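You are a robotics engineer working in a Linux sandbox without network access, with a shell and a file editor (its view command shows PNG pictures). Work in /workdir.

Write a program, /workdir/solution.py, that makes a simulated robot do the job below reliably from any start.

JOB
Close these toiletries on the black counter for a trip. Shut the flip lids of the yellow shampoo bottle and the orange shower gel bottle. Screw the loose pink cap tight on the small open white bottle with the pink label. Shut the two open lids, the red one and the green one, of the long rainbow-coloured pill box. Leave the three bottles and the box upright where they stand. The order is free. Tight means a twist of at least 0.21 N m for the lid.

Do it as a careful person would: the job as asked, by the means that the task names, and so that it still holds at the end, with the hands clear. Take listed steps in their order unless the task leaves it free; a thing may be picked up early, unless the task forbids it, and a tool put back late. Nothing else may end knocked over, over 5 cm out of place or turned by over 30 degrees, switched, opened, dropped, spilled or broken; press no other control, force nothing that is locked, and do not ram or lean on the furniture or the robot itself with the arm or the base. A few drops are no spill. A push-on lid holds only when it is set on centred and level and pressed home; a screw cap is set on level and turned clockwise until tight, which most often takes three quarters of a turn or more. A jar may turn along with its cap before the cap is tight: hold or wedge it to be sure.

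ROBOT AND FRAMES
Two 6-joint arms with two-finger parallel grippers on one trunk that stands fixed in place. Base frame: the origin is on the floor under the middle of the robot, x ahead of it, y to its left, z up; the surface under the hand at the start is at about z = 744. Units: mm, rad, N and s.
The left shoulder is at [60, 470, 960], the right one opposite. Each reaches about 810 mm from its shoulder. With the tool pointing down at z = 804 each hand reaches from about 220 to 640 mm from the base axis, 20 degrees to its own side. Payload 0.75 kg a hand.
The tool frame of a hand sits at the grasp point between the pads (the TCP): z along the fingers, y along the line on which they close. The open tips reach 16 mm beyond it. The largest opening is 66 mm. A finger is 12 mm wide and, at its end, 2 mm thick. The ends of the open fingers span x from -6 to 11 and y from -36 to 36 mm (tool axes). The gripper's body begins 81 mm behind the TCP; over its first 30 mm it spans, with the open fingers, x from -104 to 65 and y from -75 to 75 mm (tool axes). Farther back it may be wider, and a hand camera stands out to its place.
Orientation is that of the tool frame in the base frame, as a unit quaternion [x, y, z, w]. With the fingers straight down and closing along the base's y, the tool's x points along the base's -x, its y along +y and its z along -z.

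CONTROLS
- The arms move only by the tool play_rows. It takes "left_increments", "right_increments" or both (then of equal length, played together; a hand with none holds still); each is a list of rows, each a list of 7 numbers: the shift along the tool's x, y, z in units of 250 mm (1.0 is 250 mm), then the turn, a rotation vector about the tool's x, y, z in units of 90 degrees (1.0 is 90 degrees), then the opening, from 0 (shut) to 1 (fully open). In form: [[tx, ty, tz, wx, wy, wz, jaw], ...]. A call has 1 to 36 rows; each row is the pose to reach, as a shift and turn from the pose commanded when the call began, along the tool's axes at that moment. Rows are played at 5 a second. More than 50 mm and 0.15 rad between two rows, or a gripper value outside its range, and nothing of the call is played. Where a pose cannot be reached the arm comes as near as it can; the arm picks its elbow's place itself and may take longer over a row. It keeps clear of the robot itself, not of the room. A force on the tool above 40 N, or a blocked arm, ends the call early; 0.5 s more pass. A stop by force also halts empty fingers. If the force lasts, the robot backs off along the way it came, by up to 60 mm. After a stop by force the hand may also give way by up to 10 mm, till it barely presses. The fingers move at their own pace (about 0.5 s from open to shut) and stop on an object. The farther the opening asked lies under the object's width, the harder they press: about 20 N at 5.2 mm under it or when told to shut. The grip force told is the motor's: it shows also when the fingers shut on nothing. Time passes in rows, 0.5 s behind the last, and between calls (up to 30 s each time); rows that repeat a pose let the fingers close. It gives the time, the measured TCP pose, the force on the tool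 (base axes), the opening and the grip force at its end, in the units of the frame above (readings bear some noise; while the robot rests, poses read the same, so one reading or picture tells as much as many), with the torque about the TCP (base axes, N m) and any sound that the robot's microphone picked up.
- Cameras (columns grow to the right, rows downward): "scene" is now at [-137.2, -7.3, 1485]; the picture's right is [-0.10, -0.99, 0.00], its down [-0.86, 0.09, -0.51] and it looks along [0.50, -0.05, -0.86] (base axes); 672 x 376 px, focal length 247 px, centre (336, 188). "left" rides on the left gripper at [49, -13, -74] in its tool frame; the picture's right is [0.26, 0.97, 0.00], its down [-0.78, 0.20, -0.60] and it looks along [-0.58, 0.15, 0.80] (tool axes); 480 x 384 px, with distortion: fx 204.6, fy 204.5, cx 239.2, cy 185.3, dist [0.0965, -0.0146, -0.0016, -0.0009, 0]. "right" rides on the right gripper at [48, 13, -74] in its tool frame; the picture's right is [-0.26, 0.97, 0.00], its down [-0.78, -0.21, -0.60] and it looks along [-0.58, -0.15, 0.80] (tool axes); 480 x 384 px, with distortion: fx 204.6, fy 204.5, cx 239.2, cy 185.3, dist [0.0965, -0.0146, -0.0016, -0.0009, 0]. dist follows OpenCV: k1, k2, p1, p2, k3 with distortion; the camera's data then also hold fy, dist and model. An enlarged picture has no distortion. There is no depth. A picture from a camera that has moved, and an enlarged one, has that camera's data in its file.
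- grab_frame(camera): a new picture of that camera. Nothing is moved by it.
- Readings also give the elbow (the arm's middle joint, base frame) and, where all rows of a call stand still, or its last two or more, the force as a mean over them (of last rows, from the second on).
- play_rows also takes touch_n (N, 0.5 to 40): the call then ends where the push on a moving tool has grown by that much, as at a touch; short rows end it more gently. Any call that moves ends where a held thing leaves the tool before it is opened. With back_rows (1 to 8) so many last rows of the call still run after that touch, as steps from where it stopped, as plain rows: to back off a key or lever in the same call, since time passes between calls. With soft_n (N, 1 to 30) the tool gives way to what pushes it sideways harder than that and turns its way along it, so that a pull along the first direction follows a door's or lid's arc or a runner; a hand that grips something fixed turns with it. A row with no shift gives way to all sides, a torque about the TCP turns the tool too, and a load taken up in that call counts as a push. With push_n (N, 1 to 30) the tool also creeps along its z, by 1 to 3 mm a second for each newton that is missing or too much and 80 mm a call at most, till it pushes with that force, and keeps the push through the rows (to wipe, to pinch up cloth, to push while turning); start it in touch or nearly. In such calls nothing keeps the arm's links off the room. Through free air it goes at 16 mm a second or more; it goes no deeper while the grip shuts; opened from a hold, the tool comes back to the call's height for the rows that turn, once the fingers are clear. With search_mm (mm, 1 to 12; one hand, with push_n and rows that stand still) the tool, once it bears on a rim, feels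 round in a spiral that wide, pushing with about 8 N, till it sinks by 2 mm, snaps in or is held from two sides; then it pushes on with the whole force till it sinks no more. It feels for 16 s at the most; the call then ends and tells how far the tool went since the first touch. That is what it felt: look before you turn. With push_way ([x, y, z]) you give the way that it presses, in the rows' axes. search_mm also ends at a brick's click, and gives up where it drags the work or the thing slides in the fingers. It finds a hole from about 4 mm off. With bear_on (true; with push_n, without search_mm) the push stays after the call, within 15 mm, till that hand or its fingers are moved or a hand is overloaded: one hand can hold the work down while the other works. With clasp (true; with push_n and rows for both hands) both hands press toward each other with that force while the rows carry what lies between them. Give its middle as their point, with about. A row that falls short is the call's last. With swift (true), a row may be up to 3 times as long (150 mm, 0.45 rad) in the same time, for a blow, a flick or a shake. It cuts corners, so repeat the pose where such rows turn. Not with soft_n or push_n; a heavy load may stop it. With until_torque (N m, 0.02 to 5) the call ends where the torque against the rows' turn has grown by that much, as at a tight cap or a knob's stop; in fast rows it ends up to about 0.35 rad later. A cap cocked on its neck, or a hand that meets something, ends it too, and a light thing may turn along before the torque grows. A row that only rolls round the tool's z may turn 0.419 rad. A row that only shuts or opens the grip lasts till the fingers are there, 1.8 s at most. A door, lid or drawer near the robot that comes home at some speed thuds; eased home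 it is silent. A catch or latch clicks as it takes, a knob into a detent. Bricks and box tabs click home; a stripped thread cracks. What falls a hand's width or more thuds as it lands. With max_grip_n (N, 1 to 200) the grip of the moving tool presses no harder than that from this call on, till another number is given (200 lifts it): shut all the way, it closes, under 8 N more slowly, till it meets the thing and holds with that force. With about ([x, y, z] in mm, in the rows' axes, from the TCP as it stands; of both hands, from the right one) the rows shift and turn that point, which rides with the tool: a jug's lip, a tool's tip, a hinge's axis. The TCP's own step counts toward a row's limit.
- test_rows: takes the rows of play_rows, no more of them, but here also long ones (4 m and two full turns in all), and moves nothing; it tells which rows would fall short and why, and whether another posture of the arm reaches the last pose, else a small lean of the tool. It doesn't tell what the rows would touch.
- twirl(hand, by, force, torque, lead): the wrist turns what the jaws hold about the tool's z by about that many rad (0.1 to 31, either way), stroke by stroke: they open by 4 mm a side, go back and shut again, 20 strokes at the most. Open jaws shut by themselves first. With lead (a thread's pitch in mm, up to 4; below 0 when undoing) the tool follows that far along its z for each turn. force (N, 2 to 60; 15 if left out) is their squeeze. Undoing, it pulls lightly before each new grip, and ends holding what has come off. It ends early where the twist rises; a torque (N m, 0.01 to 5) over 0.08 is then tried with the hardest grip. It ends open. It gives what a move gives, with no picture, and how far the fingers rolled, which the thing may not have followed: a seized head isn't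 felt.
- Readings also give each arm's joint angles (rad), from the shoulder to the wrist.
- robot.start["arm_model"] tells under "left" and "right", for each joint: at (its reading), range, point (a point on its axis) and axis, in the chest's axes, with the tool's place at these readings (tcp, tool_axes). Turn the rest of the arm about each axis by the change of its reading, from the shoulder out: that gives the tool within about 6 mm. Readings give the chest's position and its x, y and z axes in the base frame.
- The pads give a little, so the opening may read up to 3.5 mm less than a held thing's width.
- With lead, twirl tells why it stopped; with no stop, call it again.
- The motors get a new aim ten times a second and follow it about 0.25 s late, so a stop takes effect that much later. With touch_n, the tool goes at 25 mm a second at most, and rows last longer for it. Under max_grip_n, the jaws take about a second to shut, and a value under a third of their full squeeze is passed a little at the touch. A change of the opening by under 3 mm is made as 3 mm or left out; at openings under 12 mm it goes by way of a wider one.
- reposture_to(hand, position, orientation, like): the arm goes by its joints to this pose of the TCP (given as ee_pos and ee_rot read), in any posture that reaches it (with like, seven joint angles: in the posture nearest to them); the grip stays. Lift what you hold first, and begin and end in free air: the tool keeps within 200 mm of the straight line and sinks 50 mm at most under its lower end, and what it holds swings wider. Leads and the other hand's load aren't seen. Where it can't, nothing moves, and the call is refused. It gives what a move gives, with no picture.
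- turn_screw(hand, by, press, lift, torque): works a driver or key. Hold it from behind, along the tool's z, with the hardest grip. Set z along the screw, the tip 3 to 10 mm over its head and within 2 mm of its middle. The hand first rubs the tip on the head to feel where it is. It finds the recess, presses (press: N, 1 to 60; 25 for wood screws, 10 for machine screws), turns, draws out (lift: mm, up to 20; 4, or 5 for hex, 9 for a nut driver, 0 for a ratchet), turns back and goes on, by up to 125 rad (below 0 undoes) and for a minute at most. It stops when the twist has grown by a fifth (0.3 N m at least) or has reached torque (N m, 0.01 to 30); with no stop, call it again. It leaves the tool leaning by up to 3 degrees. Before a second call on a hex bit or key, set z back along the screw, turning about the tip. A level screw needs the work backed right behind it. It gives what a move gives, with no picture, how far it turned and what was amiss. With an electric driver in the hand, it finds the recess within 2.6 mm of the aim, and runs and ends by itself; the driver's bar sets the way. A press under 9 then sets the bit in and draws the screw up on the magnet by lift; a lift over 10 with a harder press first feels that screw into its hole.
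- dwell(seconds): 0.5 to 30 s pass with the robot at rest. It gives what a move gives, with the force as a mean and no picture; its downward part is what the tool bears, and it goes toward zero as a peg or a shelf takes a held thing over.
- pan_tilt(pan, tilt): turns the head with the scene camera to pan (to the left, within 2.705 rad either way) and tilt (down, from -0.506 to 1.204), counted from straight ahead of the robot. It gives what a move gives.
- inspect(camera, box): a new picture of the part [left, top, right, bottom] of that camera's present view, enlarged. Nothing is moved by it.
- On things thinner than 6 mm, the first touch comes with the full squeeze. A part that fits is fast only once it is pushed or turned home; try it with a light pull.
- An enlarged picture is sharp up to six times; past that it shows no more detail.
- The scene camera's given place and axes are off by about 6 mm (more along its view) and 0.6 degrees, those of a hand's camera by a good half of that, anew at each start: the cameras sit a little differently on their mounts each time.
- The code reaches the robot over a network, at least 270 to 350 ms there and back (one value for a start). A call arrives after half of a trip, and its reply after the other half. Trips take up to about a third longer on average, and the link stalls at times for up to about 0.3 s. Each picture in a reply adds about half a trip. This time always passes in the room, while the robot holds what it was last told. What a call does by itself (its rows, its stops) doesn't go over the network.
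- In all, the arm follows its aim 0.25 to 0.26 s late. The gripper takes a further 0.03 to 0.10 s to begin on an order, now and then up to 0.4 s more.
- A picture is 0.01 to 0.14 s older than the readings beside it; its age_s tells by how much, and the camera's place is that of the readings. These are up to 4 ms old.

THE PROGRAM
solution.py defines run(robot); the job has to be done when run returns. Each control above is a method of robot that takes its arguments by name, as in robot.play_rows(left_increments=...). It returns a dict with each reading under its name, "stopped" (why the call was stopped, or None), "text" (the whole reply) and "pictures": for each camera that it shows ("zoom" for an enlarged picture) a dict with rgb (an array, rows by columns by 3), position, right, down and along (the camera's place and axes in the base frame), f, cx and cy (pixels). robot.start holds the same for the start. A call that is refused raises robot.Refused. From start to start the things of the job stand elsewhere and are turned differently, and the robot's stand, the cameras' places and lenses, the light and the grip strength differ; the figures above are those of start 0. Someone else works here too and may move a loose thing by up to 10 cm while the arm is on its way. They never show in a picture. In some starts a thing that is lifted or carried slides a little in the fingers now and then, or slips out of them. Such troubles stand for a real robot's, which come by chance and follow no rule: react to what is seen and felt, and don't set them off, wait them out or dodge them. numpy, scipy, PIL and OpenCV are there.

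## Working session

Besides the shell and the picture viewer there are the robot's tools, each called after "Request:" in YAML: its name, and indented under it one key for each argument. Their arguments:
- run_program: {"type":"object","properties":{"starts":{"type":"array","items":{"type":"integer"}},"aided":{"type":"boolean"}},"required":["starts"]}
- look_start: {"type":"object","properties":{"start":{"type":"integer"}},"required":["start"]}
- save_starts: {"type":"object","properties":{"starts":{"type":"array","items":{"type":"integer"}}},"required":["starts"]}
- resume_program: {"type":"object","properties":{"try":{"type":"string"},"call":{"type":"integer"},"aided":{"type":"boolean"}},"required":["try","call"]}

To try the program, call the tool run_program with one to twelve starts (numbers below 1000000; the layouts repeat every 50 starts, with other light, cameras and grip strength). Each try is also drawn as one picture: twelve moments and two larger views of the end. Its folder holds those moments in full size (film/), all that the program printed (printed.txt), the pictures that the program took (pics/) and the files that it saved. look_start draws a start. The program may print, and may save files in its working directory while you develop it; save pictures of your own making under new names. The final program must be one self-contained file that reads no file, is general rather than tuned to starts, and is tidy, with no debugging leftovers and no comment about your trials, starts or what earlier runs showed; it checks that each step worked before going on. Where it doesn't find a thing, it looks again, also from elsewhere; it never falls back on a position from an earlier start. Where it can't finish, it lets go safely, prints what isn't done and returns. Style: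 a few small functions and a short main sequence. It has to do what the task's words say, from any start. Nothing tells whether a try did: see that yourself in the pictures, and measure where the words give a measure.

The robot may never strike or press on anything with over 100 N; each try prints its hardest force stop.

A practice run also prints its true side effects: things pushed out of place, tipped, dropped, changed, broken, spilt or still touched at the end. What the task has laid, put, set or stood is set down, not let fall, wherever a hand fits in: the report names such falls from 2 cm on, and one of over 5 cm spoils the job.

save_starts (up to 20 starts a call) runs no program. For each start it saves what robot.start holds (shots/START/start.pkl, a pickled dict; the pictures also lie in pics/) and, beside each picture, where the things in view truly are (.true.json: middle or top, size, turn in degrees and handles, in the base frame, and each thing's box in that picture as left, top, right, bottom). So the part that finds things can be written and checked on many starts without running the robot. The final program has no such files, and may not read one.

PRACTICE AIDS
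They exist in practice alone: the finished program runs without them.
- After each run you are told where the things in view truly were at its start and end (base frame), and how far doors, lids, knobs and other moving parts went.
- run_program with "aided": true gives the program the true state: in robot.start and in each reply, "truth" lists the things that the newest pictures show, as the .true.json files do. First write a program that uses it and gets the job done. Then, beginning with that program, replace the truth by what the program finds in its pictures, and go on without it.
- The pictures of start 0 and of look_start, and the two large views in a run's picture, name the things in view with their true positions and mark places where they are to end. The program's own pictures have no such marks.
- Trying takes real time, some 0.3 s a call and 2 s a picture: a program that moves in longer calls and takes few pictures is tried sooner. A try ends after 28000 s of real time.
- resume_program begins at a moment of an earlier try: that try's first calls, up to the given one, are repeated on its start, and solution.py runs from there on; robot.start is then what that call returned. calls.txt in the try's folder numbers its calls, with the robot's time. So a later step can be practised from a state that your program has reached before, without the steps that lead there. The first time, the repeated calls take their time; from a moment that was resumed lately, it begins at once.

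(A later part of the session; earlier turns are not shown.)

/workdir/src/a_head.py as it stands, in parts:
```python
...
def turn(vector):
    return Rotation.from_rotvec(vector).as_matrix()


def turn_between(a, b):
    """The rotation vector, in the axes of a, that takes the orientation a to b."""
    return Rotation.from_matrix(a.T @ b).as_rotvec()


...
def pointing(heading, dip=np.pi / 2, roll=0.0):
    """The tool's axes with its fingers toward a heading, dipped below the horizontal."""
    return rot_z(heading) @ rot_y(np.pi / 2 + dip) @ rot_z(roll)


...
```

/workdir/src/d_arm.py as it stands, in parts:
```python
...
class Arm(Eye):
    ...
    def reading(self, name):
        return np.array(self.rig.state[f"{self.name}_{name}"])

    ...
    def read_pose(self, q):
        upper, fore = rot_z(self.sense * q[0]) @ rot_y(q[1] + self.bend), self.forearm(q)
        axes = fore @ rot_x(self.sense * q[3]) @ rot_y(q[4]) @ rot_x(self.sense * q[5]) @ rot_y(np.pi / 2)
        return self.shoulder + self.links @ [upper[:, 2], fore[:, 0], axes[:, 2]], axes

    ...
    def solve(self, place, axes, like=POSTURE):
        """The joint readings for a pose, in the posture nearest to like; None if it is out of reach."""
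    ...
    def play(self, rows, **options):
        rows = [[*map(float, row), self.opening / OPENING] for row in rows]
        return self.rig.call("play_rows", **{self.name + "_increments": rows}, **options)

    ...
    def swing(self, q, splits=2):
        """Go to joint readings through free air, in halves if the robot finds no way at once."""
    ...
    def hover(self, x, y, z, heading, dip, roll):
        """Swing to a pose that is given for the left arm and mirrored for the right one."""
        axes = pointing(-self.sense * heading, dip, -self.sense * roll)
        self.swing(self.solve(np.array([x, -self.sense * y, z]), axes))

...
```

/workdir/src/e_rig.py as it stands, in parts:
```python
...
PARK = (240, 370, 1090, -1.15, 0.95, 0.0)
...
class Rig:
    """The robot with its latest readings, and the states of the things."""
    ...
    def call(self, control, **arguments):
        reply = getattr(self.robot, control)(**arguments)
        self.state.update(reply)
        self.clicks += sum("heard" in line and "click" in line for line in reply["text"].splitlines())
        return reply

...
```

```bash
cd /workdir && cat src/f_plan.py src/g_look.py src/h_lids.py src/i_cap.py
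```

```text
# ---------------------------------------------------------------- planning

HIGH = COUNTER + 280          # over everything within reach
BACK = 50.0                   # the last stretch of an approach runs along the fingers
DECK = np.vstack([block((163, 130, 95), np.arange(-400, 401, 16), [829]),       # the robot's own body
                  block([163], np.arange(-400, 401, 16), (770, 800))])


def hand_boxes(opening):
    """The hand as boxes in the tool's axes: fingers, rail, housing, camera and wrist."""
    half = opening / 2
    return np.array([[[-7, -half - 7, -5], [11, half + 7, 16]], [[-20, -half - 15, -30], [22, half + 15, -5]],
                     [[-31, -half - 24, -81], [33, half + 24, -30]], [[-28, -75, -111], [28, 75, -81]],
                     [[-104, -23, -140], [0, 23, -81]], [[0, -30, -100], [65, 30, -64]],
                     [[-35, -35, -235], [35, 35, -100]]])


def cloud(scene, without=()):
    """Points on the things of the scene, and under them down to the counter."""
    points = np.vstack([placed(points, state) for thing, state in scene.items() if thing not in without
                        for _, points in thing.shape(state)])
    columns = np.vstack([points - [0, 0, drop] for drop in range(0, 240, 20)])
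    return np.unique(np.round(columns[columns[:, 2] >= COUNTER] / 4), axis=0) * 4


def clearance(arm, q, points, boxes):
    """How near the hand and the forearm come to the points."""
    place, axes = arm.pose(q)
    local = ((points - place) @ axes)[:, None]
    hand = np.linalg.norm(local - np.clip(local, boxes[:, 0], boxes[:, 1]), axis=2).min()
    local = (points - place + arm.links[2] * axes[:, 2]) @ arm.forearm(q)
    return min(hand, np.linalg.norm(local - np.clip(local, [-300, -35, -35], [0, 35, 35]), axis=1).min())


def way_in(arm, place, axes):
    """The poses from high over the counter down to this one."""
    near = place - BACK * axes[:, 2]
    wrist = near - arm.links[2] * axes[:, 2] - arm.shoulder
    wrist[2] += max(0, HIGH + 65 * np.hypot(*axes[:2, 2]) + TIP - near[2])
    wrist[:2] *= min(1, np.sqrt(490 ** 2 - wrist[2] ** 2) / np.hypot(*wrist[:2]))
    return [(arm.shoulder + wrist + arm.links[2] * axes[:, 2], axes), (near, axes), (place, axes)]


def strain(arm, stops, points, boxes):
    """How hard it is to go in, through these poses and out again; infinite if it can't be done."""
    stops = way_in(arm, *stops[0]) + stops[1:] + way_in(arm, *stops[-1])[1::-1]
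    path = [arm.solve(*stops[0])]
    for place, axes in stops[1:]:
        leg = None if path[0] is None else arm.line(path[-1], place, axes, 35)
        if leg is None:
            return np.inf
        path += leg
    joints = np.array(path)
    reach = (arm.links[0] + arm.links[1]) * np.cos((joints[:, 2].min() - arm.bend) / 2)
    wrist = np.abs(joints[:, 4]).min()
    if reach > 562 or wrist < 0.2:
        return np.inf
    room = min(min(clearance(arm, q, points, boxes), 4 * clearance(arm, q, DECK, boxes) - 10) for q in path)
    if room < 3:
        return np.inf
    return excess(reach, 470, 45) + excess(35, room, 14) + (12 / room) ** 2 + 3 * max(0, 0.6 - wrist)


def excess(value, limit, scale):
    return (max(0, value - limit) / scale) ** 2


def easiest(options, points, opening):
    """Of options (cost, arm, stops), the one with the least cost once its strain is added."""
    best = (np.inf, None, None)
    for cost, arm, stops in sorted(options, key=lambda option: option[0]):
        if cost < best[0]:
            option = cost + strain(arm, stops, points, hand_boxes(opening)), arm, stops
            best = min(best, option, key=lambda option: option[0])
    return best


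def chosen(option, purpose):
    if not np.isfinite(option[0]):
        raise Trouble(f"there is no way to {purpose}")
    return option[1:]


def bearing(arm, place):
    return np.arctan2(place[1] - arm.shoulder[1], place[0] - arm.shoulder[0])


def distance(a, b):
    return np.hypot(a[0] - b[0], a[1] - b[1])


# ---------------------------------------------------------------- finding the things

THINGS = [SHAMPOO, GEL, PILL_BOX, BOTTLE, CAP]
SEEN = 0.7                    # the least fit, summed over the cameras, of a thing in plain sight
AREA = block((200, 600), (-400, 420), (COUNTER, COUNTER + 200))
ELSEWHERE = [(300, 330, 1120, -0.9, 1.25, 0.0), (400, 340, 1130, -1.6, 1.0, 0.0), (230, 230, 1100, -0.4, 1.2, 0.0)]


def zoom_on(rig, thing, state):
    points = np.vstack([points for _, points in thing.shape(np.append(state[:3], [1.5] * len(thing.lids)))])
    return rig.views(placed(np.vstack([points + 25, points - 25]), state))


def sight(rig, thing):
    """The thing's state and fit in new pictures: where it was last, or else anywhere."""
    if thing in rig.scene:
        state, score = measure(zoom_on(rig, thing, rig.scene[thing]), thing, rig.scene[thing])
        if score > 1.3 * SEEN:
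            return state, score
    state, _ = find(rig.views(AREA), thing, spots_around((410, 10), (260, 450), 6))
    return find(zoom_on(rig, thing, state), thing, spots_around(state, (16, 16), 4))


def locate(rig, thing):
    """Bring the thing's state up to date, with both hands free. Look from elsewhere if need be."""
    state, score = sight(rig, thing)
    if score < SEEN:
        for pose in ELSEWHERE:
            for arm in rig.arms:
                arm.hover(*pose)
                rig.learn(arm)
            state, score = sight(rig, thing)
            if score > SEEN:
                break
        for arm in rig.arms:
            arm.hover(*PARK)
    if score < SEEN:
        raise Trouble(f"the {thing.name} is not in sight")
    rig.scene[thing] = state
    return state


def confirm(rig, thing):
    """Check that the thing is still there, and return how far off it is."""
    known = rig.scene[thing]
    state, score = refine(zoom_on(rig, thing, known), thing, known)
    if score < 0.6 * SEEN or distance(state, known) > 10:
        raise Trouble(f"the {thing.name} has moved")
    rig.scene[thing] = np.append(state[:2], known[2:])
    return np.append(state[:2] - known[:2], 0)


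# ---------------------------------------------------------------- coming and going

def approach(rig, arm, thing, stops):
    """Go to just short of the first stop, and return how far off the thing is at a last look."""
    high, near, _ = way_in(arm, *stops[0])
    arm.swing(arm.solve(*high))
    shift = confirm(rig, thing)
    arm.opening = OPENING
    arm.move(near[0] + shift, near[1])
    rig.learn(arm)
    return shift + confirm(rig, thing)


def withdraw(arm):
    """Back off along the fingers, rise and park."""
    high, near, _ = way_in(arm, *arm.pose())
    if arm.pose()[0][2] < HIGH:
        arm.move(*near, step=12)
        arm.move(*high)
    arm.hover(*PARK)
    arm.grip(OPENING)


# ---------------------------------------------------------------- the lids

SHUT = 0.25                   # a lid that is seen at a smaller angle is down


def lid_options(rig, state, lid, angle):
    """Ways to sweep a lid shut with the fingertips, from behind it down to its seat."""
    tips = [lid.at([-0.8 * lid.length, 0, lid.top + 14], angle)]
    tips += [lid.at([-(0.72 + 0.08 * np.sin(a)) * lid.length, 0, lid.top + 5 * np.sin(a)], a)
             for a in np.linspace(angle, 0.05, 7)]
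    tips = placed(tips, state)
    for arm in rig.arms:
        for lean, swerve, roll in itertools.product((0, 0.25, 0.5), (0, -0.7, 0.7), np.arange(-2.8, 2.9, 0.4)):
            axes = pointing(bearing(arm, tips[-1]) + swerve, np.pi / 2 - lean, roll)
            if lean or not swerve:
                yield (6 * lean + 0.3 * abs(swerve) + 0.2 * abs(roll) + distance(arm.shoulder, tips[-1]) / 200, arm,
                       [(tip - TIP * axes[:, 2], axes) for tip in tips])


def shut_lid(rig, thing, index):
    state, lid = locate(rig, thing), thing.lids[index]
    options = lid_options(rig, state, lid, state[3 + index])
    arm, stops = chosen(easiest(options, cloud(rig.scene, without=[thing]), 0), f"reach the {lid.name}")
    shift = approach(rig, arm, thing, stops)
    stops = [(place + shift, axes) for place, axes in stops]
    arm.grip(0)
    arm.settle(*stops[0], within=3)
    rig.clicks = 0
    arm.through(stops[1:], step=4)
    for force in (5, 10):
        arm.press(force)
        if rig.clicks:
            break
    place, axes = arm.pose()
    arm.move(place + 15 * UP, axes, step=8)
    withdraw(arm)
    if locate(rig, thing)[3 + index] > SHUT:
        raise Trouble(f"the {lid.name} is still open")


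# ---------------------------------------------------------------- carrying

WIDTH = {CAP: 26, BOTTLE: 44.5}       # as the gripper reads them
NEAR = 12.0                           # a thing this near to a place is there
BELOW = 20.5                          # from the TCP down to the rim of a cap that is taken from above


def grasps(rig, thing, spot):
    """Ways to take the thing at this spot, as cost, arm, place and axes."""
    for arm in rig.arms:
        if thing is BOTTLE:
            for dip, heading in itertools.product((0.3, 0.55, 0.8), np.arange(-1.2, 1.3, 0.3)):
                yield abs(heading) + abs(dip - 0.5), arm, placed([0, 0, 72], spot), pointing(heading, dip)
        else:
            for dip, swerve in itertools.product((np.pi / 2, 1.2, 0.95), np.arange(-2.8, 2.9, 0.4)):
                axes = pointing(bearing(arm, spot) + swerve, dip)
                middle = placed([0, 0, BELOW - TIP + 6 * np.sin(dip) + 12 * np.cos(dip)], spot)
                yield 3 * np.cos(dip) + 0.2 * abs(swerve), arm, middle - 10 * axes[:, 2], axes


def plan_carry(rig, scene, thing, goal):
    """The easiest way to carry the thing there, unturned and as low as the way allows."""
    start, points = scene[thing], cloud(scene, without=[thing])
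    if distance(start, goal) < NEAR:
        return 0, None, None
    way = np.append(goal[:2] - start[:2], 0)
    track = start[:2] + np.linspace(0, 1, 30)[:, None, None] * way[:2]
    under = points[np.linalg.norm(points[:, :2] - track, axis=2).min(0) < WIDTH[thing] / 2 + 12]
    lift = (under[:, 2].max(initial=COUNTER) - COUNTER + 9) * UP
    options = [(cost + lift[2] / 9, arm, [(place + step, axes) for step in (0, lift, way + lift, way)])
               for cost, arm, place, axes in grasps(rig, thing, start) if lift[2] < 45]
    return easiest(options, points, OPENING)


def check_held(arm, thing):
    if abs(arm.reading("width") - WIDTH[thing]) > 3.5:
        raise Trouble(f"the {arm.name} hand does not hold the {thing.name}")


def take(rig, arm, thing, stops):
    """Go to the first stop and shut the fingers on the thing; return how far off it was."""
    shift = approach(rig, arm, thing, stops)
    place, axes = stops[0]
    arm.move(place + shift - 12 * axes[:, 2], axes, step=10)
    arm.settle(place + shift, axes)
    arm.grip(0)
    check_held(arm, thing)
    return shift


def carry(rig, thing, goal):
    """Set the thing down at the goal, unless it is there already."""
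    if distance(locate(rig, thing), goal) < NEAR:
        return
    arm, stops = chosen(plan_carry(rig, rig.scene, thing, goal), f"carry the {thing.name}")
    shift = take(rig, arm, thing, stops)
    arm.through([(stops[1][0] + shift, stops[1][1]), stops[2]], step=10)
    check_held(arm, thing)
    arm.settle(*stops[2], within=2)
    arm.move(stops[3][0] - UP, stops[3][1], step=3)
    rig.scene[thing] = np.append(goal[:2], 0)
    arm.grip(OPENING)
    withdraw(arm)
    if distance(locate(rig, thing), goal) > NEAR:
        raise Trouble(f"the {thing.name} is not where it was to be set down")


# ---------------------------------------------------------------- the cap

NECK = 133.0                  # the height of the bottle's mouth


def plan_hold(rig, scene):
    """The right hand takes the bottle from the side, low enough for the left one to turn above it."""
    spot = scene[BOTTLE]
    options = [(0.5 * abs(swerve) + (height - 74) / 4, rig.right,
                [(placed(height * UP, spot), pointing(bearing(rig.right, spot) + swerve, 0.1))])
               for swerve in np.arange(-0.6, 0.7, 0.12) for height in (74, 81)]
    return easiest(options, cloud(scene, without=[BOTTLE]), OPENING)


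def plan_capping(rig, scene):
    """The left hand takes the cap from above and brings it over the neck."""
    arm, over = rig.left, (NECK + BELOW + 14) * UP
    places = [placed(BELOW * UP, scene[CAP]), placed(over, scene[CAP]), placed(over, scene[BOTTLE])]
    options = [(0.5 * abs(roll), arm, [(p, pointing(bearing(arm, places[2]), roll=roll)) for p in places])
               for roll in np.arange(-1.6, 1.7, 0.4)]
    return easiest(options, cloud(scene, without=[CAP]), OPENING)


def work_places(rig):
    """Where both hands can work on the bottle, and where the cap can wait for that."""
    bottle, cap = rig.scene[BOTTLE], rig.scene[CAP]
    rest = {thing: state for thing, state in rig.scene.items() if thing not in (BOTTLE, CAP)}
    front = min(state[0] for state in rig.scene.values())
    grid = list(spots_around((front + 90, 130), (90, 165), 15) * [1, 1, 0])
    points = cloud(rest)[:, :2]

    def awkward(spot, origin):
        gap, way = np.linalg.norm(points - spot[:2], axis=1).min(), distance(spot, origin)
        return excess(distance(spot, rig.left.shoulder), 440, 40) + excess(100, gap, 35) + (way > NEAR) + way / 200

    def work_cost(spot):
        return awkward(spot, bottle) + excess(distance(spot, rig.right.shoulder), 680, 40)

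    def whole_cost(spot, wait):
        ready = {**rest, BOTTLE: spot, CAP: wait}
        return sum(plan[0] for plan in (plan_carry(rig, rig.scene, CAP, wait), plan_hold(rig, ready),
                                        plan_carry(rig, {**ready, BOTTLE: bottle}, BOTTLE, spot),
                                        plan_capping(rig, ready)))

    spots = sorted([bottle] + grid, key=work_cost)[:40]
    for spot in sorted(spots, key=lambda s: work_cost(s) + plan_hold(rig, {**rest, BOTTLE: s})[0])[:8]:
        waits = [w for w in [cap] + grid if distance(w, spot) > 120 and distance(w, bottle) > 70 and w[1] > spot[1]]
        waits = sorted(waits, key=lambda w: awkward(w, cap))[:12:2]
        costs = [awkward(wait, cap) + whole_cost(spot, wait) for wait in waits]
        if np.isfinite(min(costs, default=np.inf)):
            return spot, waits[np.argmin(costs)]
    raise Trouble("there is no room to work on the white bottle")
```

```bash
cd /workdir && cat dev/dbg.py dev/e8.py mkd.sh mk.sh dev/lay.py; ls runs
```

```text
import pickle, time
np.set_printoptions(suppress=True,linewidth=200,precision=1)
LOG=open('log.txt','w')
def log(*a): print(*a,file=LOG); LOG.flush()
_call=Rig.call
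def truths(r):
    return {t['name']+(str(i) if t['name']=='flip' else ''):t for i,t in enumerate(r.get('truth',[]))}
def _dbg_call(self, control, **kw):
    r=_call(self,control,**kw); self.n=getattr(self,'n',0)+1
    extra=[l for l in r['text'].split('\n') if l.strip() and not l.startswith(('clock','left_','right_','chest','head pan','left joints allow','right joints allow','stops so far'))]
    if r['stopped']: extra=[l for l in extra if r['stopped'].strip() not in l]
    if control in ('grab_frame','inspect'):
        extra=[l for l in extra if 'heard' in l]
        if extra: log('#%d'%self.n,control,extra)
        for k,t in truths(r).items():
            if not k.startswith('flip'):
                old=self.__dict__.setdefault('tr',{}).get(k)
                new=[*t['centre'],t.get('yaw') or 0,t.get('tilt') or 0]
                if old is not None and np.linalg.norm(np.subtract(old,new))>0.9: log('   TRUTH',k,new,t.get('now',''))
                self.tr[k]=new
        return r
    side=kw.get('hand') or ('left' if 'left_increments' in kw else 'right' if 'right_increments' in kw else None)
    if side and hasattr(self,'eyes'):
        a=getattr(self,side); p,R=a.pose()
        n=len(kw.get(side+'_increments',[]))
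        w=getattr(a,'want',None); a.want=None
        log('#%d %.1f %s%s %s'%(self.n,r['clock'],control[:5],n or '',side[0]),p,'' if w is None else 'err %s %.1f'%(p-w[0],np.degrees(np.linalg.norm(turn_between(R,w[1])))),'tilt %.1f'%np.degrees(np.arccos(-R[2,2])),'F',np.array(r[side+'_force']),'Mz',r[side+'_moment'][2],'w',r[side+'_width'],'g',r[side+'_grip_force'],'q6 %.2f'%a.joints[5],{k:v for k,v in kw.items() if k not in ('hand','position','orientation','like','push_way') and 'incr' not in k} or '',' | '.join(extra), (r['stopped'] or '')[:110])
    return r
Rig.call=_dbg_call
_follow=Arm.follow
def _dbg_follow(self,path,**kw):
    self.want=self.pose(path[-1]) if len(path)<=36 else None
    return _follow(self,path,**kw)
Arm.follow=_dbg_follow
_learn=Rig.learn
def _dbg_learn(self,arm):
    n=len(self.sightings); before=arm.pose()[0]; t=time.process_time(); _learn(self,arm)
    if len(self.sightings)>n:
        _,q,v,px,m=self.sightings[-1]
        if n>=12: log('   learn',arm.name,'tcp shift',arm.pose()[0]-before,'rms %.2f'%np.sqrt(np.mean((v.project(self.head.true_points(m))-px)**2)),'%.1fs'%(time.process_time()-t))
    else: log('   learn',arm.name,'not located')
Rig.learn=_dbg_learn
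def plain(v): return dict(rgb=v.rgb,place=v.place,axes=v.axes,focal=v.focal,centre=v.centre,lens=v.lens)
def show(rig,what,views,things):
    ims=[]
    for v in views:
        im=np.ascontiguousarray(v.rgb[:,:,::-1])
        for parts in things:
            for c,p in parts:
                cv2.polylines(im,[np.int32(cv2.convexHull(np.float32(v.project(p)))*16)],True,(0,255,0),1,cv2.LINE_AA,4)
        ims.append(np.pad(im,((0,384-im.shape[0]),(0,0),(0,0))))
    if ims: cv2.imwrite('v_%03d_%s.jpg'%(rig.n,what),np.hstack(ims))
    pickle.dump(dict(views=[plain(v) for v in views],left=rig.left.pose(),right=rig.right.pose(),scene={t.name:s for t,s in rig.scene.items()}),open('p_%03d_%s.pkl'%(rig.n,what),'wb'))
_views=Rig.views
def _dbg_views(self,points):
    self.last=_views(self,points); return self.last
Rig.views=_dbg_views
def note(rig,what,thing,state):
    fits=[round(float(outline_fit(v,thing,state,1.5)),2) for v in rig.last]
    log('    %03d %s %s'%(rig.n,what,thing.name),state[:2],np.degrees(state[2:]).round().astype(int) if thing.lids else '',fits)
    show(rig,what+'_'+thing.name.split()[0],rig.last,[[(c,placed(p,state)) for c,p in thing.shape(state)]])
_sight=sight
def sight(rig,thing):
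    r=_sight(rig,thing); note(rig,'sight',thing,r[0]); return r
_confirm=confirm
def confirm(rig,thing):
    try: return _confirm(rig,thing)
    finally: note(rig,'confirm',thing,rig.scene[thing])
_chosen=chosen
def chosen(option,purpose):
    arm,stops=_chosen(option,purpose); R=stops[0][1]
    log('   PLAN',purpose,arm.name,'z',R[:,2].round(2).tolist(),'x',R[:,0].round(2).tolist(),'cost %.1f'%option[0],'q',arm.solve(*stops[0]).round(1).tolist())
    return arm,stops
def peek(rig,what,spot):
    v=rig.views(placed(block((-35,35),(-35,35),(95,165)),spot)); show(rig,what,v,[])
def run(robot):
    rig=Rig(robot); rig.calibrate()
    for thing in THINGS: locate(rig,thing)
    home=rig.scene[BOTTLE]
    spot,wait=work_places(rig); log('work',spot,wait)
    carry(rig,CAP,wait); carry(rig,BOTTLE,spot)
    spot,cap=rig.scene[BOTTLE],rig.scene[CAP]
    holder,hold=chosen(plan_hold(rig,rig.scene),'hold'); arm,stops=chosen(plan_capping(rig,rig.scene),'cap')
    take(rig,holder,BOTTLE,hold); log('holder says',holder.pose()[0],'bottle',rig.scene[BOTTLE])
    shift=take(rig,arm,CAP,stops); over,axes=stops[2]
    aside=over-25*axes[:,0]
    arm.through([(stops[1][0]+shift,axes),(aside,axes)]); arm.settle(aside,axes); check_held(arm,CAP)
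    rig.learn(arm); confirm(rig,BOTTLE); spot=rig.scene[BOTTLE]
    for v in rig.last: log('   single',refine([v],BOTTLE,spot))
    p,R=arm.pose(); capshape=[(c,(q-[0,0,BELOW])@(R@rot_x(np.pi)).T+p) for c,q in CAP.parts]
    show(rig,'inhand',rig.views(p+block((-30,30),(-30,30),(-40,15))),[capshape])
    over=placed((NECK+BELOW+6)*UP,spot)
    arm.settle(over,axes,within=0.8); peek(rig,'over',spot); log('lags',arm.lag*1000,holder.lag*1000)
    arm.move(over-8*UP,axes,step=2); peek(rig,'touch',spot)
    arm.press(6,search_mm=5); peek(rig,'press',spot)
    for sgn in (1,-1):
        for dz in (0,4):
            r=robot.test_rows(left_increments=[[0,0,dz/250,0,0,sgn*a/(np.pi/2),0.5] for a in np.arange(0.15,3.1,0.15)]); log(sgn,dz,r['text'][-300:])
    total=0
    for k in range(5):
        for j in range(4):
            d,st=arm.roll(0.35,0.1,until_torque=0.28,**(dict(push_n=3) if k==0 else {})); total+=d
            if st: break
        log('total',total); peek(rig,'stroke',spot)
        if st: break
        arm.grip(38); arm.roll(-1.4,0.3); arm.grip(0)
    for j in range(8):
        arm.roll(0.06,0.03)
        if j%2: peek(rig,'more',spot)
    arm.grip(OPENING); withdraw(arm); peek(rig,'free',spot)
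    holder.grip(OPENING); withdraw(holder); peek(rig,'end',spot)
#!/bin/sh
./mk.sh src/*.py dev/dbg.py "$@"
#!/bin/bash
cd /workdir; cat "$@" > solution.py; python3 -m py_compile solution.py
LAYOUTS=[[408.0, -47.0, 430.0, -170.0, 297.0, -98.0, 99.0], [491.0, 8.0, 430.0, -220.0, 327.0, -61.0, -143.0], [408.0, 74.0, 380.0, -170.0, 334.0, -48.0, -29.0], [480.0, 189.0, 430.0, -170.0, 313.0, -123.0, -65.0], [496.0, -65.0, 480.0, -220.0, 383.0, -197.0, -83.0], [469.0, 64.0, 480.0, -170.0, 364.0, -156.0, 52.0], [513.0, 23.0, 430.0, -220.0, 314.0, -208.0, -126.0], [423.0, 77.0, 480.0, -120.0, 397.0, -117.0, 108.0], [262.0, 23.0, 380.0, -170.0, 296.0, -156.0, 74.0], [496.0, 69.0, 430.0, -170.0, 352.0, -141.0, 82.0], [509.0, 180.0, 430.0, -120.0, 333.0, -67.0, -120.0], [481.0, 49.0, 430.0, -170.0, 350.0, -30.0, -29.0], [475.0, -17.0, 430.0, -170.0, 328.0, -87.0, -94.0], [446.0, -43.0, 430.0, -170.0, 318.0, -95.0, -120.0], [406.0, -55.0, 430.0, -170.0, 272.0, -44.0, 89.0], [448.0, 57.0, 380.0, -170.0, 267.0, -205.0, -78.0], [381.0, 71.0, 380.0, -170.0, 271.0, -153.0, 80.0], [450.0, -75.0, 430.0, -170.0, 311.0, -171.0, 45.0], [485.0, 96.0, 480.0, -220.0, 337.0, -184.0, -100.0], [431.0, 109.0, 380.0, -220.0, 246.0, -237.0, 96.0]]

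def true_scene(k):
    bx,by,gx,gy,px,py,yaw=LAYOUTS[k]; C=np.array([gx-90,gy+260])
    return {SHAMPOO:np.array([*(C+[110,200]),0,0.87]),GEL:np.array([gx,gy,0,0.87]),PILL_BOX:np.array([px,py,np.radians(yaw+90),1.4,1.4]),
            BOTTLE:np.array([bx,by,0.]),CAP:np.array([*C,0.])}
def which(truth):
    c=[t['centre'][:2] for t in truth]
    return max(range(20),key=lambda k:(LAYOUTS[k][:2] in c)+(LAYOUTS[k][4:6] in c))
002_start1
003_start0
004_start0
004_start1
005_start0
006_start0
007_start0
007_start1
007_start2
007_start4
007_start6
007_start7
008_start10
008_start13
008_start2
008_start4
008_start55
008_start69
008_start7
008_start8
009_start10
009_start13
009_start2
009_start4
009_start7
011_start7
012_start19
012_start3
012_start58
012_start67
012_start7
013_start16
014_start16
015_start16
016_start16
017_start59
```

```bash
cd /workdir && tail -n 42 runs/016_start16/log.txt | cut -c1-260
```

```text
head pan, tilt: [0.0, 0.901]
fingers rolled: 1.798
strokes: 5
stopped: the arm has no room for the strokes
   TRUTH lid [370.0, 141.0, 875.0] -> [370.0, 141.0, 873.0] 167.0 
#201 408.3 twirl l [369.9 140.  889.8]  tilt 0.2 F [-2.6  1.8 -0.9] Mz -0.03 w 62.7 {'by': 9.0, 'force': 15, 'torque': 0.28, 'lead': 3} fingers rolled: 2.985 | strokes: 4 | stopped: the twist at the wrist rose to the torque asked for the twist at the wrist ros
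clock: 408.3
left_ee_pos: [371.5, 138.4, 888.8]
left_ee_rot: [0.985, -0.174, 0.012, -0.012]
left_force: [-2.6, 1.8, -0.9]
left_mean force: [-1.65, 0.98, -0.63]
left_moment: [-0.07, -0.16, -0.03]
left_width: 62.7
left_grip_force: 0.0
left_joint angles: [0.831, 0.429, 0.0, 1.552, -0.037, 1.155, -2.648]
left_elbow: [181.0, 338.3, 1207.9]
right_ee_pos: [369.2, 139.7, 817.7]
right_ee_rot: [-0.346, 0.657, 0.324, 0.586]
right_force: [-0.8, 0.3, -0.9]
right_mean force: [-0.06, 0.02, -0.27]
right_moment: [0.02, 0.02, -0.04]
right_width: 44.0
right_grip_force: 31.0
right_joint angles: [1.147, 1.031, 0.0, 1.386, 0.232, -0.756, -0.134]
right_elbow: [178.1, -206.9, 1063.0]
chest position: [-0.0, 0.0, 959.9]
chest axes: [[1.0, 0.0, 0.0], [0.0, 1.0, 0.0], [0.0, 0.0, 1.0]]
head pan, tilt: [0.0, 0.901]
fingers rolled: 2.985
strokes: 4
stopped: the twist at the wrist rose to the torque asked for
   TRUTH lid [370.0, 141.0, 873.0] -> [369.0, 142.0, 872.0] 6.0 
#205 411.0 play_2 l [370.9 140.9 889.8]  tilt 0.5 F [ 0.4  0.4 -0.2] Mz -0.02 w 65.8   
#206 412.8 play_5 l [368.9 140.6 936.2] err [-1.6 -0.2 -3.6] 0.5 tilt 0.3 F [-1.7  1.3 -9.2] Mz -0.02 w 65.8   
#207 414.7 play_5 l [ 335.6  178.9 1040.7] err [-0.8  1.8  0.2] 0.6 tilt 1.0 F [-1.3  0.8 -8.9] Mz -0.01 w 65.8   
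#208 416.8 repos l [ 240.6  371.1 1087.5]  tilt 34.5 F [ 7.4 -0.8  9.2] Mz -0.21 w 65.8   
#209 418.0 play_2 l [ 240.9  370.7 1087. ]  tilt 34.8 F [ 6.9 -0.3  7.7] Mz -0.15 w 65.8   
#213 421.1 play_2 r [368.  140.7 817.4]  tilt 84.2 F [ 1.6  0.9 -2.8] Mz 0.02 w 66.0   
#214 423.0 play_5 r [340.9 102.4 829.7] err [0.1 3.3 7.3] 0.9 tilt 85.0 F [  7.1  13.9 -11.2] Mz -0.02 w 66.0   
#215 426.1 play_11 r [ 339.9   94.7 1106.2] err [-0.8 -4.3  1.6] 1.0 tilt 85.1 F [ 0.2 -0.4 -7.8] Mz -0.2 w 66.0   
#216 429.1 repos r [ 242.6 -369.4 1087.6]  tilt 35.2 F [7.9 2.7 5.9] Mz -0.22 w 66.0   
#217 430.3 play_2 r [ 241.7 -369.4 1087.2]  tilt 35.2 F [8.6 2.8 5.2] Mz -0.22 w 66.0   
```

```bash
cd /workdir && grep -n "PLAN hold" runs/017_start59/log.txt; awk '/PLAN hold/{f=1} f' runs/017_start59/log.txt | cut -c1-200 | head -70
```

```text
78:   PLAN hold right z [0.31, 0.94, -0.1] x [-0.03, -0.09, -1.0] cost 1.1 q [1.1, 1.0, 1.5, -0.2, -0.8, 0.1]
   PLAN hold right z [0.31, 0.94, -0.1] x [-0.03, -0.09, -1.0] cost 1.1 q [1.1, 1.0, 1.5, -0.2, -0.8, 0.1]
   PLAN cap left z [0.0, -0.0, -1.0] x [0.49, 0.87, -0.0] cost 2.8 q [0.6, 0.4, 2.1, 0.0, 0.6, -1.4]
#147 260.3 repos r [ 327.3   77.7 1094.1]  tilt 82.8 F [ -7.5 -13.4   0.3] Mz -0.23 w 65.9 g 0.1 q6 0.55   
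    149 confirm white bottle [340.5 128. ]  [0.4, 0.4]
#150 264.5 play_11 r [323.9  84.  825.6] err [-0.9  3.3  2.6] 0.5 tilt 84.2 F [-5.2 -9.7  9.9] Mz 0.03 w 65.9 g 0.0 q6 0.10   
   learn right not located
    155 confirm white bottle [341.2 128.5]  [0.41, 0.41, 0.07]
#156 270.9 play_4 r [337.2 117.4 819.4] err [-0.3  0.2  0.2] 0.1 tilt 84.3 F [ -6.7 -12.5   8.8] Mz 0.08 w 65.9 g 0.0 q6 0.11   
#157 271.9 play_1 r [341.4 127.4 816.6] err [ 0.2 -1.1 -1.4] 0.2 tilt 84.2 F [ -7.3 -13.9   8.3] Mz -0.01 w 65.9 g 0.1 q6 0.12   
#158 273.0 play_1 r [339.8 130.  816.8] err [-1.4  1.4 -1.2] 0.4 tilt 84.2 F [ -7.  -14.    8.3] Mz 0.03 w 65.9 g 0.1 q6 0.12   
#159 274.1 play_1 r [341.7 129.7 817.6] err [ 0.5  1.2 -0.4] 0.1 tilt 84.3 F [ 5.1 11.3 -7.9] Mz 0.04 w 65.9 g 0.2 q6 0.12   
#160 275.2 play_1 r [341.5 128.3 817. ] err [ 0.2 -0.2 -1. ] 0.2 tilt 84.3 F [  5.9  13.7 -10.4] Mz 0.03 w 65.9 g 0.1 q6 0.12   
#161 276.2 play_1 r [342.4 126.4 815. ] err [ 1.2 -2.1 -3. ] 0.6 tilt 84.0 F [  6.8  13.4 -11.7] Mz 0.09 w 65.9 g 0.2 q6 0.11   
#162 277.4 play_1 r [340.6 128.8 817.2] err [-0.6  0.3 -0.8] 0.3 tilt 84.3 F [-2.4 -3.2 -8. ] Mz -0.08 w 65.9 g 0.0 q6 0.12   
#163 278.5 play_1 r [341.6 128.3 817.1] err [ 0.4 -0.2 -0.9] 0.3 tilt 84.1 F [  8.2  13.8 -13.8] Mz 0.14 w 65.9 g 0.1 q6 0.12   
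#164 279.6 play_1 r [342.  128.2 817.3] err [ 0.8 -0.3 -0.7] 0.4 tilt 84.2 F [  8.7  14.  -13.1] Mz 0.01 w 65.9 g 0.1 q6 0.12   
#165 281.5 play_2 r [341.1 128.3 818.2]  tilt 84.3 F [ 6.  11.3 -5. ] Mz -0.06 w 43.5 g 25.7 q6 0.12   
holder says [341.1 128.3 818.2] bottle [341.2 128.5   0. ]
#166 283.4 repos l [ 339.3  265.3 1035.9]  tilt 0.8 F [-10.6   8.3  -6.5] Mz 0.03 w 65.6 g 0.0 q6 -1.42   
   TRUTH polish remover bottle [340.0, 127.0, 811.0, -105.0, 1] 
   TRUTH polish remover bottle [340.0, 127.0, 812.0, -105.0, 1] 
    169 confirm pink cap [341.1 263.7]  [0.73, 0.65, 0.02]
#170 287.8 play_9 l [340.7 264.3 814.4] err [-0.4  0.6 -0.1] 0.6 tilt 0.2 F [ 3.4 -2.4  6.5] Mz -0.04 w 65.6 g 0.0 q6 -1.43   
   TRUTH polish remover bottle [340.0, 127.0, 813.0, -105.0, 1] 
   learn left tcp shift [ 0.1 -0.2 -0.8] rms 0.46 0.9s
    175 confirm pink cap [342.2 263.4]  [0.76, 0.73, 0.01]
#176 295.2 play_4 l [339.8 263.6 775.2] err [-2.4  0.2 -1.3] 0.6 tilt 0.6 F [-3.3  1.7  6.3] Mz -0.13 w 65.6 g 0.0 q6 -1.43   
#177 296.3 play_1 l [342.7 263.  765.4] err [ 0.5 -0.4  0.9] 0.1 tilt 0.1 F [-1.4  0.6  6.4] Mz 0.1 w 65.6 g 0.1 q6 -1.43   
#178 297.4 play_1 l [343.8 263.1 764.3] err [ 1.5 -0.4 -0.2] 0.3 tilt 0.3 F [-1.8  0.6  6. ] Mz 0.1 w 65.6 g 0.0 q6 -1.43   
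#179 298.6 play_1 l [342.9 263.7 763.5] err [ 0.7  0.3 -1. ] 0.1 tilt 0.1 F [ 3.9 -0.7  1.9] Mz 0.02 w 65.6 g 0.0 q6 -1.43   
#180 299.7 play_1 l [342.6 263.3 765.9] err [ 0.3 -0.2  1.4] 0.2 tilt 0.1 F [  8.3  -7.6 -10.1] Mz -0.04 w 65.6 g 0.0 q6 -1.44   
#181 300.7 play_1 l [342.1 263.3 764.9] err [-0.1 -0.2  0.4] 0.3 tilt 0.2 F [-1.3  0.   6.6] Mz -0.03 w 65.6 g 0.0 q6 -1.43   
#182 302.3 play_2 l [342.9 263.7 764.2]  tilt 0.1 F [-2.1  3.3  7.4] Mz 0.05 w 26.2 g 26.2 q6 -1.43   
#183 305.7 play_13 l [329.9 108.2 908.5] err [ 0.8  1.9 -3. ] 0.5 tilt 0.5 F [-11.2  14.4  -1.7] Mz -0.04 w 26.2 g 25.6 q6 -1.12   
#184 306.8 play_1 l [329.4 105.7 910.5] err [ 0.3 -0.6 -1. ] 0.2 tilt 0.2 F [ 0.   0.4 -9. ] Mz -0.02 w 26.2 g 25.6 q6 -1.13   
#185 307.9 play_1 l [328.5 105.8 912.7] err [-0.6 -0.6  1.2] 0.1 tilt 0.1 F [ 11.7 -16.2  -1.8] Mz 0.04 w 26.2 g 26.2 q6 -1.13   
#186 309.0 play_1 l [329.3 107.  911.4] err [ 0.1  0.6 -0.1] 0.3 tilt 0.3 F [ 10.8 -14.8  -1.3] Mz 0.03 w 26.2 g 26.2 q6 -1.13   
   TRUTH polish remover bottle [340.0, 127.0, 816.0, -105.0, 1] 
   TRUTH lid [327.0, 106.0, 901.0, -90.0, 0] 
   learn left tcp shift [-0.1  0.2  0.2] rms 0.32 0.7s
    191 confirm white bottle [342.9 127.8]  [0.12, 0.38, -0.01]
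   single (array([346.1, 129.3,   0. ]), np.float64(0.23167245567821942))
   single (array([342.9, 127.8,   0. ]), np.float64(0.3812801268166974))
   single (array([350.5, 129.5,   0. ]), np.float64(0.03781270516468846))
   TRUTH polish remover bottle [340.0, 127.0, 817.0, -105.0, 1] 
#195 317.3 play_2 l [343.  127.3 903.4] err [ 0.1 -0.6 -0.1] 0.4 tilt 0.3 F [ 13.4 -16.5  -1.3] Mz 0.02 w 26.2 g 25.8 q6 -1.18   
   TRUTH lid [341.0, 126.0, 893.0, -90.0, 0] 
lags [ 2.  21.8  9.1  2.2  2.3  1.4] [ 2.  18.   8.8  3.   3.5  3.2]
#199 320.5 play_4 l [342.3 129.5 894.6] err [-0.6  1.7 -0.9] 0.2 tilt 0.2 F [ 1.5 -2.4  6.1] Mz 0.03 w 26.2 g 26.2 q6 -1.18   
   TRUTH lid [340.0, 127.0, 884.0, -90.0, 0] 
   TRUTH polish remover bottle [340.0, 127.0, 818.0, -105.0, 0] 
   TRUTH lid [340.0, 127.0, 883.0, -90.0, 0] 
#203 339.9 play_8 l [341.2 132.  886. ]  tilt 1.7 F [-14.2   2.5   7. ] Mz -0.01 w 26.2 g 25.5 q6 -1.22 {'push_n': 6, 'search_mm': 5} the left tool went since the first touch: [-2.7, 3.1, -6.6] 
   TRUTH polish remover bottle [336.0, 126.0, 812.0, -104.0, 4] 
   TRUTH lid [339.0, 130.0, 875.0, -92.0, 4] 
   TRUTH polish remover bottle [337.0, 126.0, 812.0, -104.0, 4] 
   TRUTH lid [339.0, 131.0, 875.0, -92.0, 4] 
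1 0 left hand would fall short: row 13, 14, 15, 16, 17, 18, 19, 20 (row 13: joint 6 at its end (1 is at the shoulder); short by 1.0 mm and 0.105 rad; another posture of the arm reaches the last pose)
1 4 left hand would fall short: row 13, 14, 15, 16, 17, 18, 19, 20 (row 13: joint 6 at its end (1 is at the shoulder); short by 1.0 mm and 0.105 rad; another posture of the arm reaches the last pose)
-1 0 every row is in reach
-1 4 every row is in reach
#207 344.6 play_4 l [344.1 132.6 886.1]  tilt 1.7 F [-12.3   2.8   5. ] Mz 0.13 w 26.2 g 26.7 q6 -1.56 {'until_torque': 0.28, 'push_n': 3}  
#208 346.2 play_4 l [345.2 132.2 885.2]  tilt 2.0 F [-8.9 -3.3  8.1] Mz 0.03 w 26.2 g 26.1 q6 -1.91 {'until_torque': 0.28, 'push_n': 3}  
#209 347.9 play_4 l [345.5 131.5 885.8]  tilt 2.1 F [-8.  -3.2  8. ] Mz 0.04 w 26.2 g 25.9 q6 -2.26 {'until_torque': 0.28, 'push_n': 3}  
#210 349.6 play_4 l [345.6 131.  884.9]  tilt 2.3 F [-5.8 -6.   8.7] Mz 0.04 w 26.2 g 26.1 q6 -2.62 {'until_torque': 0.28, 'push_n': 3}  
total 1.3990000000000002
   TRUTH polish remover bottle [339.0, 126.0, 812.0, -105.0, 5] 
   TRUTH lid [342.0, 130.0, 875.0, -172.0, 5] 
#214 352.8 play_2 l [348.3 136.9 881.6]  tilt 1.3 F [-1.4 -5.8  7.8] Mz -0.02 w 39.0 g 2.4 q6 -2.63   
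#215 354.8 play_5 l [351.7 142.2 877.9]  tilt 0.3 F [ 1.1 -2.1  4.2] Mz -0.07 w 38.4 g 0.0 q6 -1.23   
```

```bash
cd /workdir && cat > dev/e10.py <<'EOF'
import pickle
def run(robot):
    rig=Rig(robot); rng=np.random.default_rng(0); data=[]
    for arm in rig.arms: arm.hover(*PARK)
    for arm in rig.arms:
        for pose in [(370,140,1020,-0.8,1.57,0),(340,-100,1080,-1.2,0.1,0),(450,250,1040,-0.3,1.3,1.0)]:
            q=arm.solve(np.array([pose[0],-arm.sense*pose[1],pose[2]]),pointing(-arm.sense*pose[3],pose[4],-arm.sense*pose[5]))
            arm.swing(q); P,R=arm.read_pose(q)
            def rec(tag):
                data.append(dict(side=arm.name,tag=tag,cmd=arm.solve(P,R,q),q=arm.joints,F=arm.reading('force'),M=arm.reading('moment'),t=rig.state['clock'],
                   J=jac(arm,arm.joints),mean=rig.state.get(arm.name+'_mean force'),pos=arm.reading('ee_pos'),P=P.copy(),fk=arm.read_pose(arm.joints)[0]))
            rec('swing')
            for k in range(10):
                d=rng.normal(0,5,3); w=rng.normal(0,0.008,3)
                arm.play([[*d/250,*w/(np.pi/2)]]); P,R=P+R@d,R@turn(w); rec('move')
                if k%5==4:
                    for s in (1,5,15): rig.call('dwell',seconds=s); rec('dwell')
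        arm.hover(*PARK)
    pickle.dump(data,open('data.pkl','wb'))
def jac(arm,q):
    p,R=arm.read_pose(q); out=[]
    for e in np.eye(6)*1e-5:
        p2,R2=arm.read_pose(q+e); out.append(np.append((p2-p)/1000,R@turn_between(R,R2))/1e-5)
    return np.array(out)
EOF
./mk.sh src/*.py dev/e10.py
```

```text
(no output)
```

Request:
run_program:
  starts: [0,59]
  aided: true

```text
start 0: the program ran to its end; ended at 380 s after 108 calls; force stops 0; side effects: none; picture: runs/018_start0/film.png
truly, at the start (base frame, mm): junior shampoo bottle flip lid middle [460.0, 290.0, 958.0], turned to 50.0 degrees (shut 0.0, open 150.0); shower gel bottle flip lid middle [440.0, -170.0, 938.0], turned to 50.0 degrees (shut 0.0, open 150.0); polish remover bottle middle [408.0, -47.0, 810.0], turned 97.0 degrees; flip middle [292.0, -178.0, 789.0], turned to 80.0 degrees (shut 0.0, open 125.0); flip middle [279.0, -101.0, 789.0], turned to 80.0 degrees (shut 0.0, open 125.0); lid middle [340.0, 90.0, 753.0], turned -90.0 degrees; flip middle [285.0, -21.0, 768.0], turned to -0.0 degrees (shut 0.0, open 125.0); shower gel bottle middle [430.0, -170.0, 832.0], turned -90.0 degrees; flip middle [290.0, -47.0, 768.0], turned to -0.0 degrees (shut 0.0, open 125.0); flip middle [302.0, -124.0, 768.0], turned to -0.0 degrees (shut 0.0, open 125.0); flip middle [306.0, -149.0, 768.0], turned to -0.0 degrees (shut 0.0, open 125.0); flip middle [294.0, -72.0, 768.0], turned to -0.0 degrees (shut 0.0, open 125.0); pill box middle [297.0, -98.0, 755.0], turned 99.0 degrees; junior shampoo bottle middle [450.0, 290.0, 841.0], turned -90.0 degrees; tumbler middle [590.0, 60.0, 790.0], turned -90.0 degrees
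truly, at the end (base frame, mm): junior shampoo bottle flip lid middle [460.0, 290.0, 958.0], turned to 50.0 degrees (shut 0.0, open 150.0); shower gel bottle flip lid middle [440.0, -170.0, 938.0], turned to 50.0 degrees (shut 0.0, open 150.0); polish remover bottle middle [408.0, -47.0, 810.0], turned 97.0 degrees; flip middle [292.0, -178.0, 789.0], turned to 80.0 degrees (shut 0.0, open 125.0); flip middle [279.0, -101.0, 789.0], turned to 80.0 degrees (shut 0.0, open 125.0); junior shampoo bottle middle [450.0, 290.0, 841.0], turned -90.0 degrees; shower gel bottle middle [430.0, -170.0, 832.0], turned -90.0 degrees; flip middle [306.0, -149.0, 768.0], turned to -0.0 degrees (shut 0.0, open 125.0); spare pump head middle [572.0, 449.0, 895.0], slid to -0.0 (shut 0.0, open 11.0); flip middle [302.0, -124.0, 768.0], turned to -0.0 degrees (shut 0.0, open 125.0); spare pump middle [580.0, 450.0, 813.0], turned -82.0 degrees; pill box middle [297.0, -98.0, 755.0], turned 99.0 degrees; flip middle [294.0, -72.0, 768.0], turned to -0.0 degrees (shut 0.0, open 125.0); lid middle [340.0, 90.0, 753.0], turned -90.0 degrees
truly, parts that move: junior shampoo bottle flip lid turns from 0 (shut) to 150 (open) degrees: 50 at the start, 50 to 50 on the way, 50 at the end; shower gel bottle flip lid turns from 0 (shut) to 150 (open) degrees: 50 at the start, 50 to 50 on the way, 50 at the end; flip turns from 0 (shut) to 125 (open) degrees: 80 at the start, 80 to 80 on the way, 80 at the end; flip turns from 0 (shut) to 125 (open) degrees: 80 at the start, 80 to 80 on the way, 80 at the end; flip turns from 0 (shut) to 125 (open) degrees: -0 at the start, -0 to -0 on the way, -0 at the end; flip turns from 0 (shut) to 125 (open) degrees: -0 at the start, -0 to -0 on the way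, -0 at the end; flip turns from 0 (shut) to 125 (open) degrees: -0 at the start, -0 to -0 on the way, -0 at the end; flip turns from 0 (shut) to 125 (open) degrees: -0 at the start, -0 to -0 on the way, -0 at the end

start 59: the program ran to its end; ended at 377 s after 108 calls; force stops 0; side effects: none; picture: runs/018_start59/film.png
truly, at the start (base frame, mm): junior shampoo bottle flip lid middle [460.0, 290.0, 958.0], turned to 50.0 degrees (shut 0.0, open 150.0); shower gel bottle flip lid middle [440.0, -170.0, 938.0], turned to 50.0 degrees (shut 0.0, open 150.0); polish remover bottle middle [496.0, 69.0, 810.0], turned -105.0 degrees; flip middle [323.0, -216.0, 789.0], turned to 80.0 degrees (shut 0.0, open 125.0); flip middle [334.0, -138.0, 789.0], turned to 80.0 degrees (shut 0.0, open 125.0); shower gel bottle middle [430.0, -170.0, 832.0], turned -90.0 degrees; flip middle [357.0, -115.0, 768.0], turned to -0.0 degrees (shut 0.0, open 125.0); flip middle [360.0, -90.0, 768.0], turned to -0.0 degrees (shut 0.0, open 125.0); flip middle [349.0, -167.0, 768.0], turned to -0.0 degrees (shut 0.0, open 125.0); lid middle [340.0, 90.0, 753.0], turned -90.0 degrees; flip middle [364.0, -64.0, 768.0], turned to -0.0 degrees (shut 0.0, open 125.0); flip middle [345.0, -193.0, 768.0], turned to -0.0 degrees (shut 0.0, open 125.0); pill box middle [352.0, -141.0, 755.0], turned 82.0 degrees; junior shampoo bottle middle [450.0, 290.0, 841.0], turned -90.0 degrees; tumbler middle [590.0, 60.0, 790.0], turned -90.0 degrees
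truly, at the end (base frame, mm): junior shampoo bottle flip lid middle [460.0, 290.0, 958.0], turned to 50.0 degrees (shut 0.0, open 150.0); shower gel bottle flip lid middle [440.0, -170.0, 938.0], turned to 50.0 degrees (shut 0.0, open 150.0); polish remover bottle middle [496.0, 69.0, 810.0], turned -105.0 degrees; flip middle [323.0, -216.0, 789.0], turned to 80.0 degrees (shut 0.0, open 125.0); flip middle [334.0, -138.0, 789.0], turned to 80.0 degrees (shut 0.0, open 125.0); junior shampoo bottle middle [450.0, 290.0, 841.0], turned -90.0 degrees; shower gel bottle middle [430.0, -170.0, 832.0], turned -90.0 degrees; flip middle [345.0, -193.0, 768.0], turned to -0.0 degrees (shut 0.0, open 125.0); spare pump head middle [572.0, 449.0, 895.0], slid to -0.0 (shut 0.0, open 11.0); flip middle [349.0, -167.0, 768.0], turned to -0.0 degrees (shut 0.0, open 125.0); spare pump middle [580.0, 450.0, 813.0], turned -82.0 degrees; pill box middle [352.0, -141.0, 755.0], turned 82.0 degrees; flip middle [357.0, -115.0, 768.0], turned to -0.0 degrees (shut 0.0, open 125.0); flip middle [360.0, -90.0, 768.0], turned to -0.0 degrees (shut 0.0, open 125.0); lid middle [340.0, 90.0, 753.0], turned -90.0 degrees
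truly, parts that move: junior shampoo bottle flip lid turns from 0 (shut) to 150 (open) degrees: 50 at the start, 50 to 50 on the way, 50 at the end; shower gel bottle flip lid turns from 0 (shut) to 150 (open) degrees: 50 at the start, 50 to 50 on the way, 50 at the end; flip turns from 0 (shut) to 125 (open) degrees: 80 at the start, 80 to 80 on the way, 80 at the end; flip turns from 0 (shut) to 125 (open) degrees: 80 at the start, 80 to 80 on the way, 80 at the end; flip turns from 0 (shut) to 125 (open) degrees: -0 at the start, -0 to -0 on the way, -0 at the end; flip turns from 0 (shut) to 125 (open) degrees: -0 at the start, -0 to -0 on the way, -0 at the end; flip turns from 0 (shut) to 125 (open) degrees: -0 at the start, -0 to -0 on the way, -0 at the end; flip turns from 0 (shut) to 125 (open) degrees: -0 at the start, -0 to -0 on the way, -0 at the end
```

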